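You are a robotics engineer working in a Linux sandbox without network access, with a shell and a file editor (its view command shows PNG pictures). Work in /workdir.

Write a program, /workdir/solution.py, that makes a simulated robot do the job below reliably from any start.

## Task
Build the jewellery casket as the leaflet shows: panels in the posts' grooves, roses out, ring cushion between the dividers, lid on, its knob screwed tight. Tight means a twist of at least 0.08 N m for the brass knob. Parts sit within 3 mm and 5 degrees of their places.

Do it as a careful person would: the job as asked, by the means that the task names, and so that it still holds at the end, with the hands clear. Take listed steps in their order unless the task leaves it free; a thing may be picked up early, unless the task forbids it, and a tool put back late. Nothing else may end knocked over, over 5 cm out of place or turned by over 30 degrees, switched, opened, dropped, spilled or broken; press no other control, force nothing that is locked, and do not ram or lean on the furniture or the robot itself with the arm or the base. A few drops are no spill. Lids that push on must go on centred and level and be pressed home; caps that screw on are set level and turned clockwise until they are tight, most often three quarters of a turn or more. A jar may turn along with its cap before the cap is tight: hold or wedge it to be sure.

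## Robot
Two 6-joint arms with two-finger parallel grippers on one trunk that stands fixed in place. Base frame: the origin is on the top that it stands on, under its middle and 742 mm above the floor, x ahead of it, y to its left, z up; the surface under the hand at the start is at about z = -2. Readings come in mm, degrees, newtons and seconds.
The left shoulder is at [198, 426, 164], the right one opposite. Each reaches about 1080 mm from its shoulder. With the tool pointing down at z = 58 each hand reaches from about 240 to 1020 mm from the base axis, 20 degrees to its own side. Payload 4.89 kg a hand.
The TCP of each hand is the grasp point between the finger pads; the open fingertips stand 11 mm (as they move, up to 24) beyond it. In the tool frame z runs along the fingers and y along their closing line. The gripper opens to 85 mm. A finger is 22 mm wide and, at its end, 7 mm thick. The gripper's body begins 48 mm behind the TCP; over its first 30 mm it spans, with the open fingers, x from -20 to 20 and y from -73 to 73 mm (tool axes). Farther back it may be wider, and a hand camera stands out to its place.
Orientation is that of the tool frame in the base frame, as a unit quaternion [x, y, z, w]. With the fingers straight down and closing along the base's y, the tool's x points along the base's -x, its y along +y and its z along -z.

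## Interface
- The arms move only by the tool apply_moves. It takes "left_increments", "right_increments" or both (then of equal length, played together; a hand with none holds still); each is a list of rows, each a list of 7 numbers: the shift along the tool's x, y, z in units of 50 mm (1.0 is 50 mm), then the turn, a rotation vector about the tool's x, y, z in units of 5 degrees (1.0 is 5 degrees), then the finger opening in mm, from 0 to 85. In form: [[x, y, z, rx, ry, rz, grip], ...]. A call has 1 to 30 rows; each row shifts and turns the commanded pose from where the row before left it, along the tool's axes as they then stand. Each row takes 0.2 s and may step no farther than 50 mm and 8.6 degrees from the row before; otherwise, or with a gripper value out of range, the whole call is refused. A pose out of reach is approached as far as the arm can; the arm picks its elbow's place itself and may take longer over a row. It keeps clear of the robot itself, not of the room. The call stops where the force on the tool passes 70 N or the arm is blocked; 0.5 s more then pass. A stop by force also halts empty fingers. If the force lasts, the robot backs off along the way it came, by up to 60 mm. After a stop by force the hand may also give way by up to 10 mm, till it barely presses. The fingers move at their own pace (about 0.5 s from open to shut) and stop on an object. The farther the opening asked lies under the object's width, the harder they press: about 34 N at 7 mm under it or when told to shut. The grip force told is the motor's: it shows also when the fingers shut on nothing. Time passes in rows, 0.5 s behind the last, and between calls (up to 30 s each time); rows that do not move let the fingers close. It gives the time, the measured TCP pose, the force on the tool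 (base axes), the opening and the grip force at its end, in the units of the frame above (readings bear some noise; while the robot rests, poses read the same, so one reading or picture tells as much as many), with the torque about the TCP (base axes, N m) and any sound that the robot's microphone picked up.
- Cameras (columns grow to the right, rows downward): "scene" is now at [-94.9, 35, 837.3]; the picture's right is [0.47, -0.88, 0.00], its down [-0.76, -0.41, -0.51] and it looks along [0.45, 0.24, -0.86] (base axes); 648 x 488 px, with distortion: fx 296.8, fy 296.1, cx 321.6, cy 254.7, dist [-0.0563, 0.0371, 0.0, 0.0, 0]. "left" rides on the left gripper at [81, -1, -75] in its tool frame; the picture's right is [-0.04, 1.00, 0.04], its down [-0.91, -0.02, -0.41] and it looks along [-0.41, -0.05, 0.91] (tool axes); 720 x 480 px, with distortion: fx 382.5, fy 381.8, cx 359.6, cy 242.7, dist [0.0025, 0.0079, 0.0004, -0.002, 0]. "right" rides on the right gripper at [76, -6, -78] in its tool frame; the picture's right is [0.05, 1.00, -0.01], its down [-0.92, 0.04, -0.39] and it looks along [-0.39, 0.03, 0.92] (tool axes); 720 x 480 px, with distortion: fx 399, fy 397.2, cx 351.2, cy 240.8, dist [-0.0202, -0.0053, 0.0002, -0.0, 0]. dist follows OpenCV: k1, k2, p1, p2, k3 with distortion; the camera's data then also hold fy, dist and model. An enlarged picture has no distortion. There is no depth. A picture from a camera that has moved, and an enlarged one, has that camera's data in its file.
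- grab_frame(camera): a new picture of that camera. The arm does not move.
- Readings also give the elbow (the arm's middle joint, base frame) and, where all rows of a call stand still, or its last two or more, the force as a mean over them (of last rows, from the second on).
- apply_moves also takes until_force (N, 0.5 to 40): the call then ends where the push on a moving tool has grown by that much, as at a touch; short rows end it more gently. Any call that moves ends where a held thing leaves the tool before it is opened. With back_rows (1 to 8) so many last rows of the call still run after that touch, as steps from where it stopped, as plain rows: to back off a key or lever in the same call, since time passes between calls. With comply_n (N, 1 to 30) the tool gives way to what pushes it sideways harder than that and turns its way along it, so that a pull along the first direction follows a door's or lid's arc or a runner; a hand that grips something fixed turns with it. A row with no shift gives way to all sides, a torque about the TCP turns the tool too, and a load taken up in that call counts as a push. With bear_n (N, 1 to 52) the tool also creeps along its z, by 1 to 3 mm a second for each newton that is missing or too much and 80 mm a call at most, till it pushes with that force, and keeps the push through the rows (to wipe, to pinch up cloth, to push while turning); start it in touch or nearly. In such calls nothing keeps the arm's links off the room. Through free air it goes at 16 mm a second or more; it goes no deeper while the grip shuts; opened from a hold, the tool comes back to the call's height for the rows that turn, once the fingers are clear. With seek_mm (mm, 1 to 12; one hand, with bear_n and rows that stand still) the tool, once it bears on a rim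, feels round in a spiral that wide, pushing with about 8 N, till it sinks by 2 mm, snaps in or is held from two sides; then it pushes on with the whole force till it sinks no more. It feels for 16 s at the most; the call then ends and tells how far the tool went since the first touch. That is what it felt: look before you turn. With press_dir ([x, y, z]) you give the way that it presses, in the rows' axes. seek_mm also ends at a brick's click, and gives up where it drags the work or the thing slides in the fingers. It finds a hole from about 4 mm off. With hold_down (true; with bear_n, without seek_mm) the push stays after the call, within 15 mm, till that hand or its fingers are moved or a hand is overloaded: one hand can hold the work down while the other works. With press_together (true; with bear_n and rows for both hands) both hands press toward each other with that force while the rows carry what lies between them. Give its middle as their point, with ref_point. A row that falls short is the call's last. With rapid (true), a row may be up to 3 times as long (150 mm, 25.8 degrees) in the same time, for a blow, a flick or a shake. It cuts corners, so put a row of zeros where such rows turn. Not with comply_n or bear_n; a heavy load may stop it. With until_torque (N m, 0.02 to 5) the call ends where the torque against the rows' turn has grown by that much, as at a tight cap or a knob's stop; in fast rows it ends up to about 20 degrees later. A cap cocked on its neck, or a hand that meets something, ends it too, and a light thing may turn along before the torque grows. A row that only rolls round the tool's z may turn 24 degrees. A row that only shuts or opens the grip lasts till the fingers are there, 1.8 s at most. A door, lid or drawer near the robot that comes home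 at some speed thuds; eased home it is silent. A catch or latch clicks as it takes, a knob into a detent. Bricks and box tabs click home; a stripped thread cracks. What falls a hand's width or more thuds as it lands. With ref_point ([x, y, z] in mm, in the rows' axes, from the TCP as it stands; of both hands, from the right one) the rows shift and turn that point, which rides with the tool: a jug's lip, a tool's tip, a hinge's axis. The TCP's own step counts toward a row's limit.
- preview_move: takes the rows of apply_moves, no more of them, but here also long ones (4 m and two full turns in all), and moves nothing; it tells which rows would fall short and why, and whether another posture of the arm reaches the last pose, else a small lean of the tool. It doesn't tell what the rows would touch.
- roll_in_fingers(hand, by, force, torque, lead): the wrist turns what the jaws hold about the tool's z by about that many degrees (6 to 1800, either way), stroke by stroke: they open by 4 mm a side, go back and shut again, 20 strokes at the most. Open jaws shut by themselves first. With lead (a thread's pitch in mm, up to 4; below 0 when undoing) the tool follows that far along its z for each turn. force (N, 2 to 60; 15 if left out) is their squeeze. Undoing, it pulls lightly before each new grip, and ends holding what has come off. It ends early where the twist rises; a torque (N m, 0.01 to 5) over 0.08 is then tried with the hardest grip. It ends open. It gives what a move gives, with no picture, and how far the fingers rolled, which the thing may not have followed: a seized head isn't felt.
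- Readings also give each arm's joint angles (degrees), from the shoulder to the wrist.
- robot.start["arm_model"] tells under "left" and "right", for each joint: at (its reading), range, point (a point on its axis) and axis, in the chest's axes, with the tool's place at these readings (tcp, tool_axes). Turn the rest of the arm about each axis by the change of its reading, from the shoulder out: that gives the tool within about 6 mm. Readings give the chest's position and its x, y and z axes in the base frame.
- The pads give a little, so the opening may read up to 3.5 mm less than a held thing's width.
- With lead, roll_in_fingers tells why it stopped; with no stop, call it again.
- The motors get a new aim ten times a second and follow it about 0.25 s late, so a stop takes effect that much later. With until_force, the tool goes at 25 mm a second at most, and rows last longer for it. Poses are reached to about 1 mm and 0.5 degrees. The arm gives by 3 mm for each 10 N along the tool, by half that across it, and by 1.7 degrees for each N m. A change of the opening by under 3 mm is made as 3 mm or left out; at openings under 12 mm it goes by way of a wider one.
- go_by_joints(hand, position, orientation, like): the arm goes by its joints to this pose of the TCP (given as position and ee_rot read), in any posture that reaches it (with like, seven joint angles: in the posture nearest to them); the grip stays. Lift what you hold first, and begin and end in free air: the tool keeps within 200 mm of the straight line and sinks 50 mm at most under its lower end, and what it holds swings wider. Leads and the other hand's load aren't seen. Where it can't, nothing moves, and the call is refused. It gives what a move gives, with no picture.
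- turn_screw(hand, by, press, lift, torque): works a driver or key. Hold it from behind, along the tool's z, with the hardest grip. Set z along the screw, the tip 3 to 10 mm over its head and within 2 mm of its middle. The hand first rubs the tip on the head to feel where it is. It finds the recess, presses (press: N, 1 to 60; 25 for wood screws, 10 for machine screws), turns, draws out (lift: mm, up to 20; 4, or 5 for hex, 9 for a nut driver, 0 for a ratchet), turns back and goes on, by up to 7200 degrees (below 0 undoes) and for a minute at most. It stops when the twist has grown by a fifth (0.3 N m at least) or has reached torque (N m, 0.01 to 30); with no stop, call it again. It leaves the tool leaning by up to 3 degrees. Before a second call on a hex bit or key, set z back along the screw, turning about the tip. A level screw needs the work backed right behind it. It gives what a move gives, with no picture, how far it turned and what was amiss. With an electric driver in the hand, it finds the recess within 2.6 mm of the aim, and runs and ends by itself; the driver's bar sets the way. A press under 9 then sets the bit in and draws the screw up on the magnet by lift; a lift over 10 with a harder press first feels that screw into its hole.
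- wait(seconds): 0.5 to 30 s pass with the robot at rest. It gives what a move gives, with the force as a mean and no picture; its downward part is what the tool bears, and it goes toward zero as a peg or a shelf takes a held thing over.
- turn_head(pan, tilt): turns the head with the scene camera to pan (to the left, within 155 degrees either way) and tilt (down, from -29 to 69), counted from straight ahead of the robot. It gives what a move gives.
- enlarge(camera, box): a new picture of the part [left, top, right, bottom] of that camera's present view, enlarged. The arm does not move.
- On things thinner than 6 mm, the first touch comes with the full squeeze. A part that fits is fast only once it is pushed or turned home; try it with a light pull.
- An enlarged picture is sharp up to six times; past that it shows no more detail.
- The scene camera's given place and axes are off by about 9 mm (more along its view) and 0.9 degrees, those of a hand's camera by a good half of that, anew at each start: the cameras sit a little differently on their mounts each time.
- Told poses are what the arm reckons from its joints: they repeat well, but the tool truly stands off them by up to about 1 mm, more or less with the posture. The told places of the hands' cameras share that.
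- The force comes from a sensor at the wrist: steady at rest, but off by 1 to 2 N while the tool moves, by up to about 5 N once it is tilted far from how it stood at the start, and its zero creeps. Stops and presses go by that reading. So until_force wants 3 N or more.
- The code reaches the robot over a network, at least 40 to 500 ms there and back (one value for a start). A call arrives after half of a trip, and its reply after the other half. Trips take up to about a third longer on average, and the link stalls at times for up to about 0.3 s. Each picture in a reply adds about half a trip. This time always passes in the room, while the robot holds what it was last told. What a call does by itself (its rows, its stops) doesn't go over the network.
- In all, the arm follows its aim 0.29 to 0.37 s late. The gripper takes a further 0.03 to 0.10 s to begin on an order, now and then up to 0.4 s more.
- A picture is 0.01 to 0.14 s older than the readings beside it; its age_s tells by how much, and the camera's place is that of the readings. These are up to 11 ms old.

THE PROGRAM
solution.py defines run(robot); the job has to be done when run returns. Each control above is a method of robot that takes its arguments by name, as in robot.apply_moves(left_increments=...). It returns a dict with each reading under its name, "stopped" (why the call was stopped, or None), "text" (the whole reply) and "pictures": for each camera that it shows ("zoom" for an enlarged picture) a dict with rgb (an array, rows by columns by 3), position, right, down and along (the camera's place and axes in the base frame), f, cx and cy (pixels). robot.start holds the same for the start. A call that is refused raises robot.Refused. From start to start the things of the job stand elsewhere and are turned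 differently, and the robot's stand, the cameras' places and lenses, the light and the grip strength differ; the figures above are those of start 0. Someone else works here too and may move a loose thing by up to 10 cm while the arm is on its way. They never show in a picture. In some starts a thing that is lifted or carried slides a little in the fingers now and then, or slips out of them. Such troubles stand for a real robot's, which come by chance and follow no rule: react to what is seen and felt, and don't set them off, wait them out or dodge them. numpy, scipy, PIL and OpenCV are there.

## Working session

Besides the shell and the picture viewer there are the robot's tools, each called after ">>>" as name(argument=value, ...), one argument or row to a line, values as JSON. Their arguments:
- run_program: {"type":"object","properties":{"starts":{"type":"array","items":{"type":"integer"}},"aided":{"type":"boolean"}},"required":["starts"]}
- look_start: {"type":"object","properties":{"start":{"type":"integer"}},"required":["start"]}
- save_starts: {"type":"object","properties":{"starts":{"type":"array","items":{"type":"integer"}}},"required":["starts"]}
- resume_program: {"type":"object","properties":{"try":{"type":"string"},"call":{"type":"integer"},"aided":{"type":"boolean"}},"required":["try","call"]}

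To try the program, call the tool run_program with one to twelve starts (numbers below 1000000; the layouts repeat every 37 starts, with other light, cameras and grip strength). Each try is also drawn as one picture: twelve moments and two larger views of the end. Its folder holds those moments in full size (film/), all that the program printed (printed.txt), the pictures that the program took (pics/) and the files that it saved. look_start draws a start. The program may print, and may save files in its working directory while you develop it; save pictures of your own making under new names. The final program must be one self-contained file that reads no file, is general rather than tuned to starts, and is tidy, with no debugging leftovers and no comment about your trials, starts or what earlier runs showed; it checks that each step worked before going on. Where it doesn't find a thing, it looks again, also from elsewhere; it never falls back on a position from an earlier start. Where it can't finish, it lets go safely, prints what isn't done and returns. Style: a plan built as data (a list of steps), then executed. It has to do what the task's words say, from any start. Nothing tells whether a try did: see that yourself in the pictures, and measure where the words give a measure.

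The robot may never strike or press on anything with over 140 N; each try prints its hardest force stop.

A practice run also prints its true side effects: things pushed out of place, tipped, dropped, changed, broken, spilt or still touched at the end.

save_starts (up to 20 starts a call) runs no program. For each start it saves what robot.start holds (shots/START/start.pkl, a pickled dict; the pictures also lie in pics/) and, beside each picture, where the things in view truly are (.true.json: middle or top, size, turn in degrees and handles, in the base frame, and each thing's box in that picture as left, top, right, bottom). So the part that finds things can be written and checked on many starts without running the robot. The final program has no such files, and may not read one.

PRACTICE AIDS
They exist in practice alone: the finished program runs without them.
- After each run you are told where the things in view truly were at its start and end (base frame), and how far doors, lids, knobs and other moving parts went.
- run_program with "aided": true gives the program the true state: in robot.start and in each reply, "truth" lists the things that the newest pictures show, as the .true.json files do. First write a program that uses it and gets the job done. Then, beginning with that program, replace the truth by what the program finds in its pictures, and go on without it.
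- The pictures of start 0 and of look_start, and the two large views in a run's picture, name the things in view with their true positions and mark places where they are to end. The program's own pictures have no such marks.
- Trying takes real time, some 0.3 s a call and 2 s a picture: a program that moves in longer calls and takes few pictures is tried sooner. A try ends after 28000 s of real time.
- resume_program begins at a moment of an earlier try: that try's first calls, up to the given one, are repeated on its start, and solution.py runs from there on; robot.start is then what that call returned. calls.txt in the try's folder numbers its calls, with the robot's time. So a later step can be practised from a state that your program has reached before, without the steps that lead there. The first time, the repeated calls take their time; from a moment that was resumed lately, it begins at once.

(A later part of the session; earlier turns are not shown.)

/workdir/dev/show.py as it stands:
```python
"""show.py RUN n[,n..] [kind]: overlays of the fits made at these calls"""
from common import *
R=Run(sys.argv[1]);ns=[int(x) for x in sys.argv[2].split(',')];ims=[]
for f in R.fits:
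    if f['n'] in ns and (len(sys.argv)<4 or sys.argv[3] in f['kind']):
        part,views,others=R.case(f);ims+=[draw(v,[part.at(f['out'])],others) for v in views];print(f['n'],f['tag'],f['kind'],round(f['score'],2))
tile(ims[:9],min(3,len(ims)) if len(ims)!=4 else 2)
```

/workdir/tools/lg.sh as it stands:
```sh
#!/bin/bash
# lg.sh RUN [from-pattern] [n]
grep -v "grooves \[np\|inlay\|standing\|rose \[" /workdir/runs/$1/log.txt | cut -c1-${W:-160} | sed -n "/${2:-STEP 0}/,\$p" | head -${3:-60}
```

View /workdir/runs/009_start13/film.png

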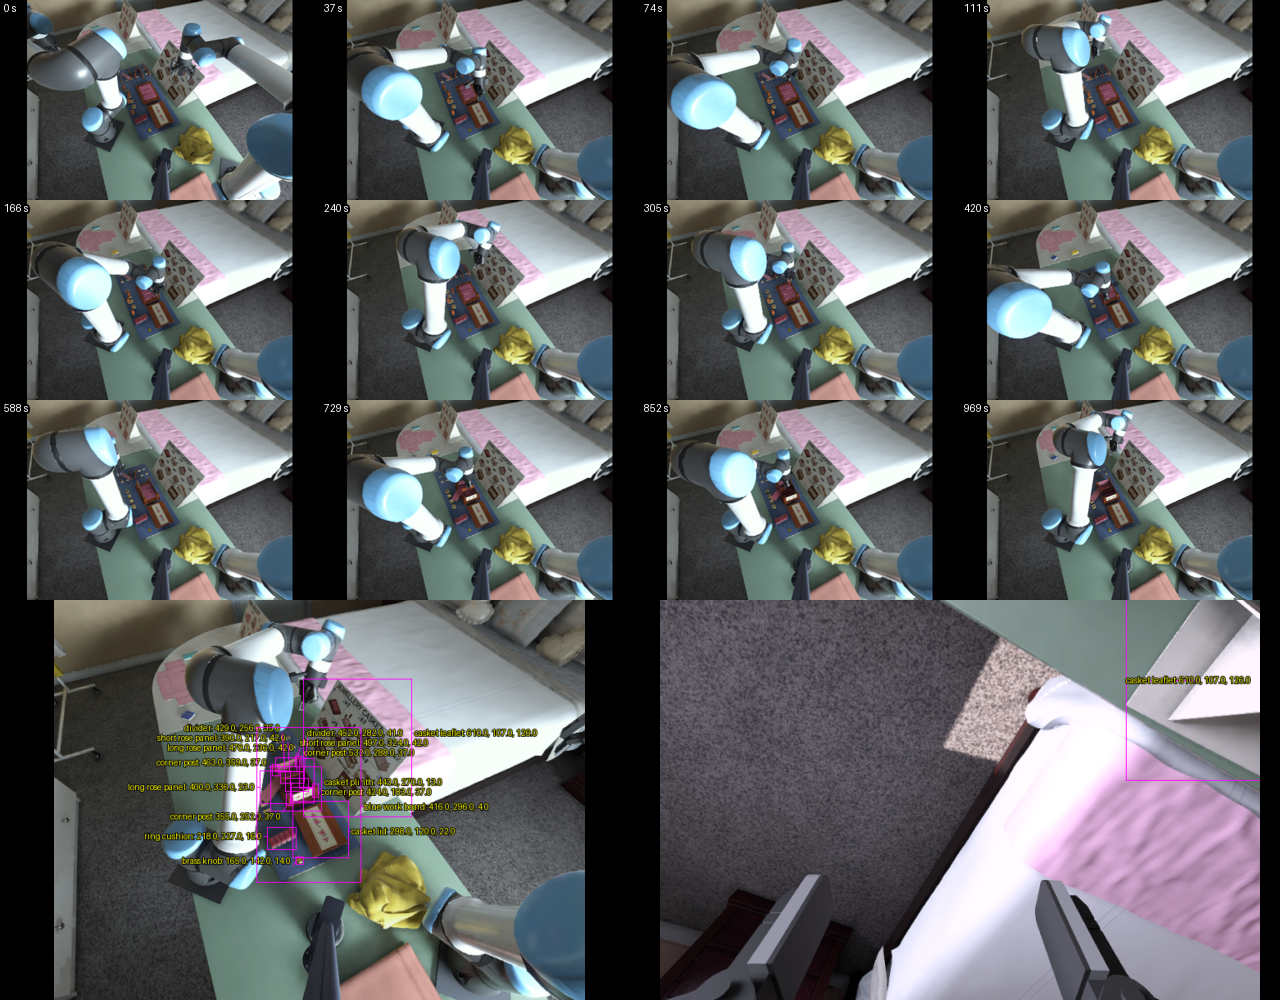

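```bash
cd /workdir && W=150 tools/lg.sh 009_start13 "STEP 9" 400 | grep -v "hold \|lifted\|opened\|gripped" | sed -n 6,110p; cat runs/009_start13/printed.txt | tail -20
```

```text
[357 516] measure long panel 0.94 0.94 [ 0.02 -0.32  0.07  0.06 -0.02 -0.09] (658.0 363.1 2.9 yaw -132.6 tilt 0.2)
[358 518] grooves [-68.55  -0.36  47.31] [68.99 -0.22 47.08]
[363 531] measure long panel 0.84 0.84 [ 0.01  0.25 -0.1  -0.55  0.05 -0.1 ] (408.4 304.2 91.0 yaw 45.1 tilt 0.4)
[364 531] measure plinth 0.84 0.80 [ 0.2   0.    0.02  0.   -0.   -0.03] (442.3 269.6 2.0 yaw -135.4 tilt 0.0)
[364 531] grooves [-68.55  -0.36  47.31] [68.99 -0.22 47.08]
[367 537] settle 3 0.57 [-0.29  0.18  0.56  0.09 -0.08  0.07]
[368 540] feel 5.6 of 6.0 False 3.5 [-0.1 -1.2  3.3] [ 0.19 -0.07  0.  ] [ 0.34 -0.04]
[368 540] peck 0.0 0.0 sunk 3.26
[369 542] feel 16.9 of 40.8 True 6.0 [-0.7 -0.9  0.8] [ 0.09 -0.11 -0.02] [-0.6 -0.3]
[370 544] feel 0.0 of 30.9 True 4.0 [-0.2 -0.4  0.3] [ 0.06 -0.04  0.  ] [0.2 0. ]
[370 544] home? left 26.92 3.6
[371 546] feel -0.1 of 33.9 True 10.0 [ 0.1 -0.9  1.2] [ 0.12  0.   -0.02] [0.3 0.1]
[371 546] home? left 27.02 3.6
[373 558] feel 31.8 of 39.0 False 20.0 [-0.1  0.8 19.5] [ 0.07  0.04 -0.06] [0.9 0.5]
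[373 558] home? left -4.78 3.6
[383 573] measure plinth 0.78 0.73 [-0.38 -0.07  0.13 -0.    0.   -0.04] (442.5 269.9 2.1 yaw -135.4 tilt 0.0)
[383 573] measure long panel 0.49 0.48 [-4.13 -2.93 -1.72 -2.84  9.03 -1.3 ] (407.2 299.5 17.6 yaw 43.2 tilt 9.4)
[383 573] INSPECT long panel [-4.33 -3.29 -1.85 -2.85  9.03 -1.2 ]
[383 573] ==== STEP 10 slide a short panel into the grooves
[383 573] MOVE short panel (493.6 525.8 1.6 yaw -135.4 tilt 0.3) pitch 0 cost 1.4 (388.7 216.8 19.4 yaw 134.6 tilt 0.0) True
[391 584] measure short panel 0.93 0.92 [-0.36  0.34 -0.01 -0.09 -0.05  0.06] (494.1 525.8 1.6 yaw -135.4 tilt 0.2)
[393 588] settle 1 0.54 [ 0.36  0.1   0.2  -0.1  -0.14 -0.03]
[394 591] feel 27.6 of 28.0 False 4.0 [ 0.  -0.4  0.1] [0.05 0.   0.01] [0.09 0.24]
[397 593] measure short panel 0.96 0.96 [ 0.16 -0.34  0.09 -0.05 -0.2  -0.01] (494.0 526.1 2.1 yaw -135.4 tilt 0.2)
[398 596] grooves [-41.64   0.37  47.64] [41.76 -0.05 47.32]
[402 603] measure short panel 0.94 0.94 [-0.03  0.13 -0.02  0.29 -0.04 -0.03] (389.1 216.5 92.3 yaw 134.4 tilt 0.5)
[403 603] measure plinth 0.76 0.74 [-0.07 -0.13  0.06 -0.   -0.    0.  ] (442.4 270.0 2.2 yaw -135.4 tilt 0.0)
[403 603] grooves [-41.64   0.37  47.64] [41.76 -0.05 47.32]
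[404 606] settle 1 0.82 [-0.33 -0.22 -1.31 -0.12 -0.18 -0.24]
[405 608] feel 5.9 of 6.0 False 3.5 [ 0.1 -0.8  0.3] [0.12 0.01 0.01] [-0.08  0.17]
[405 608] peck 0.0 0.0 sunk 2.48
[406 613] feel 42.3 of 41.6 False 6.0 [ 0.  -0.3  0.1] [0.04 0.01 0.  ] [1. 0.]
[407 615] feel 2.7 of 6.3 True 4.0 [-0.6 -0.7  1.2] [ 0.14 -0.05  0.01] [0.2 0. ]
[407 615] home? left -0.41 3.6
[417 628] measure plinth 0.80 0.74 [-0.35  0.2  -0.21 -0.   -0.   -0.  ] (442.8 270.1 2.0 yaw -135.4 tilt 0.0)
[417 628] measure short panel 0.97 0.94 [-1.18 -1.08 -0.66  0.27 -0.11  0.37] (390.1 216.8 18.8 yaw 134.7 tilt 0.3)
[417 628] INSPECT short panel [-0.92 -0.57 -0.46  0.27 -0.11  0.08]
[417 628] ==== STEP 11 slide a short panel into the grooves
[417 628] MOVE short panel (522.2 484.8 2.0 yaw -102.0 tilt 0.2) pitch 0 cost 1.9 (496.6 323.2 19.3 yaw -45.4 tilt 0.0) True
[425 638] measure short panel 0.90 0.87 [ 0.08  0.41 -0.49  0.08  0.08 -0.03] (522.6 484.7 1.5 yaw -102.0 tilt 0.0)
[427 643] settle 1 0.30 [-0.13 -0.16 -0.01  0.21 -0.07  0.15]
[428 646] feel 27.5 of 28.0 False 4.0 [ 0.  -0.5  0. ] [0.06 0.02 0.01] [ 0.24 -0.03]
[431 648] measure short panel 0.93 0.93 [ 0.01 -0.19  0.06 -0.31 -0.02 -0.09] (522.6 484.7 1.5 yaw -102.1 tilt 0.3)
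[432 651] grooves [-42.05   0.54  47.05] [42.06  0.35 47.  ]
[436 656] measure short panel 0.94 0.94 [ 0.03 -0.19  0.   -0.29  0.02 -0.22] (496.8 323.4 91.1 yaw -45.7 tilt 0.2)
[437 656] measure plinth 0.72 0.70 [ 0.28 -0.09  0.04 -0.   -0.   -0.04] (442.6 270.0 2.0 yaw -135.4 tilt 0.0)
[437 656] grooves [-42.05   0.54  47.05] [42.06  0.35 47.  ]
[442 666] settle 5 0.78 [-0.42  0.06  0.18 -0.11  0.02  0.12]
[443 668] feel 5.6 of 6.0 False 3.5 [-0.2  0.   0.1] [-0.01 -0.01  0.02] [-0.04 -0.29]
[443 668] peck 0.0 0.0 sunk 3.18
[444 673] feel 40.0 of 40.9 False 6.0 [-0.1 -0.4  1.2] [0.06 0.   0.02] [ 0.3 -0.2]
[445 674] feel 0.0 of 7.9 True 4.0 [ 0.  -0.2  0.7] [0.06 0.01 0.02] [0.1 0. ]
[445 674] home? left 3.90 3.6
[446 677] feel 1.1 of 10.9 True 10.0 [ 0.1 -0.7  0.2] [0.02 0.03 0.  ] [0.7 0. ]
[446 677] home? left 2.80 3.6
[447 680] feel 2.2 of 14.8 True 20.0 [-0.2 -0.7  0.7] [-0.02  0.04 -0.01] [0.  0.2]
[447 680] home? left 0.60 3.6
[457 693] measure plinth 0.76 0.74 [-0.18  0.    0.31  0.    0.    0.05] (442.7 270.1 2.3 yaw -135.4 tilt 0.0)
[457 693] measure short panel 0.89 0.87 [-8.18  0.41  9.19 -0.42  9.81  0.04] (491.3 329.4 28.6 yaw -45.6 tilt 9.8)
[457 693] INSPECT short panel [-8.1   0.7   8.88 -0.4   9.81 -0.14]
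[457 693] ==== STEP 12 stand a divider in the lining
[457 693] MOVE divider (585.3 433.0 2.4 yaw 13.6 tilt 0.6) pitch 0 cost 1.1 (427.9 255.5 19.7 yaw -45.4 tilt 0.0) True
[465 707] measure divider 0.84 0.81 [-0.15  0.2  -0.27  0.61 -0.08  0.15] (585.1 433.2 2.2 yaw 13.8 tilt 0.1)
[467 711] settle 1 0.37 [-0.04  0.25 -0.04  0.06 -0.25  0.09]
[468 714] feel 27.1 of 28.0 False 4.0 [-0.3 -0.5  0.7] [ 0.08 -0.04  0.01] [-0.11  0.29]
[471 716] measure divider 0.93 0.93 [-0.24  0.13 -0.04 -0.35 -0.11 -0.07] (585.2 433.4 2.3 yaw 13.8 tilt 0.3)
[476 725] measure divider 0.92 0.92 [ 0.03  0.1  -0.    0.2  -0.06  0.03] (428.8 254.7 81.0 yaw -45.0 tilt 0.2)
[477 725] measure plinth 0.77 0.76 [ 0.02 -0.04 -0.25 -0.   -0.    0.03] (442.7 270.1 2.1 yaw -135.4 tilt 0.0)
[481 733] settle 4 0.45 [-0.09 -0.04 -0.2  -0.01  0.11 -0.14]
[482 739] feel 40.8 of 39.6 False 3.5 [ 0.1 -0.5  0.8] [0.07 0.02 0.  ] [ 0.32 -0.27]
[486 746] settle 4 0.97 [-0.16  0.03  0.01 -0.22  0.2   0.12]
[487 748] feel 6.4 of 6.0 False 3.5 [-0.3 -1.   0.5] [0.07 0.02 0.02] [0.1  0.03]
[487 748] peck 0.0 0.0 sunk 3.91
[488 750] feel 1.7 of 5.5 True 4.0 [-0.5 -0.4  1. ] [ 0.05 -0.09  0.02] [-0.2 -0.1]
[488 750] home? left -0.20 3.6
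[498 762] measure plinth 0.71 0.61 [-0.02 -0.22 -0.06  0.    0.   -0.04] (442.5 270.3 2.0 yaw -135.4 tilt 0.0)
[498 762] measure divider 0.92 0.87 [ 0.26  0.59 -0.46  0.38  0.05 -0.02] (428.4 255.7 19.0 yaw -45.4 tilt 0.4)
[498 762] INSPECT divider [ 0.5   0.57 -0.4   0.38  0.05  0.02]
[498 762] ==== STEP 13 stand a divider in the lining
[498 762] MOVE divider (565.4 473.9 2.2 yaw -135.7 tilt 0.2) pitch 0 cost 1.2 (457.4 284.9 19.4 yaw 134.6 tilt 0.0) True
[506 773] measure divider 0.90 0.89 [ 0.03 -0.01  0.4  -0.    0.15  0.02] (565.3 473.9 2.6 yaw -135.7 tilt 0.2)
[508 777] settle 1 0.57 [-0.39  0.09 -0.54  0.27 -0.29  0.11]
[509 780] feel 27.7 of 28.0 False 4.0 [ 0.3 -0.6  0.4] [0.08 0.05 0.01] [-0.03  0.01]
[512 782] measure divider 0.97 0.97 [ 0.08 -0.02  0.01 -0.2  -0.07 -0.1 ] (565.5 473.8 2.6 yaw -135.8 tilt 0.1)
[517 792] measure divider 0.94 0.94 [ 0.07  0.06  0.01  0.19  0.01 -0.07] (457.8 284.3 79.6 yaw 134.9 tilt 0.5)
[518 792] measure plinth 0.73 0.71 [ 0.1   0.3  -0.12 -0.   -0.    0.04] (442.7 270.0 1.9 yaw -135.4 tilt 0.0)
[520 796] settle 2 0.65 [-0.32 -0.07 -0.12 -0.01  0.23 -0.18]
[521 803] feel 40.2 of 39.6 False 3.5 [ 0.1 -0.5  0.8] [0.07 0.03 0.01] [ 0.31 -0.67]
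[523 806] settle 2 0.62 [ 0.03 -0.   -1.01 -0.05  0.13 -0.18]
[524 808] feel 1.2 of 6.0 True 3.5 [-0.2 -0.2  0.8] [ 0.05 -0.02 -0.01] [0.09 0.21]
[524 808] peck 0.0 0.0 sunk -1.71
[528 815] settle 4 0.83 [-0.59 -0.   -0.91 -0.01  0.23 -0.18]
[529 816] feel -0.2 of 6.0 True 3.5 [ 0.2 -0.4  0.5] [ 0.04 -0.01  0.01] [ 0.61 -0.51]
[529 816] peck 0.9 0.0 sunk -2.91
[534 824] settle 5 0.41 [ 0.1  -0.05 -0.42  0.07 -0.17 -0.03]
[535 826] feel -0.3 of 6.0 True 3.5 [ 0.1 -0.5  1.4] [ 0.06 -0.02  0.01] [-0.08 -0.17]
[535 826] peck 0.636 0.382 sunk -2.91
[536 827] settle 1 0.52 [ 0.24 -0.1  -0.52 -0.1   0.02  0.08]
[537 829] feel -0.2 of 6.0 True 3.5 [-0.3 -0.7  0.7] [ 0.14 -0.03  0.01] [-0.08  0.13]
[537 829] peck 0.0 0.54 sunk -3.01
[540 834] settle 3 0.73 [-0.04  0.1   0.18  0.09 -0.43 -0.03]
[541 835] feel 0.1 of 6.0 True 3.5 [-0.5 -0.7  0.7] [ 0.08 -0.02  0.  ] [0.07 0.03]
[541 835] peck -0.636 0.382 sunk -2.32
[543 838] settle 2 0.80 [-0.2  -0.28  0.19 -0.08 -0.24 -0.03]
[544 840] feel 0.1 of 6.0 True 3.5 [-0.3 -0.4  0.9] [ 0.01 -0.03  0.  ] [-0.03 -0.3 ]
stand a post in the plinth: the arm stopped: stopped in row 24 (left hand): the held thing left the tool; the commanded pose is now the measured one
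stand a divider in the lining: the divider does not find its seat
stand a divider in the lining: no divider is to be seen
```

```bash
cd /workdir/dev && python show.py 009_start13 383,457 panel
```

```text
383 inspect.measure long panel 0.49
457 inspect.measure short panel 0.89
```

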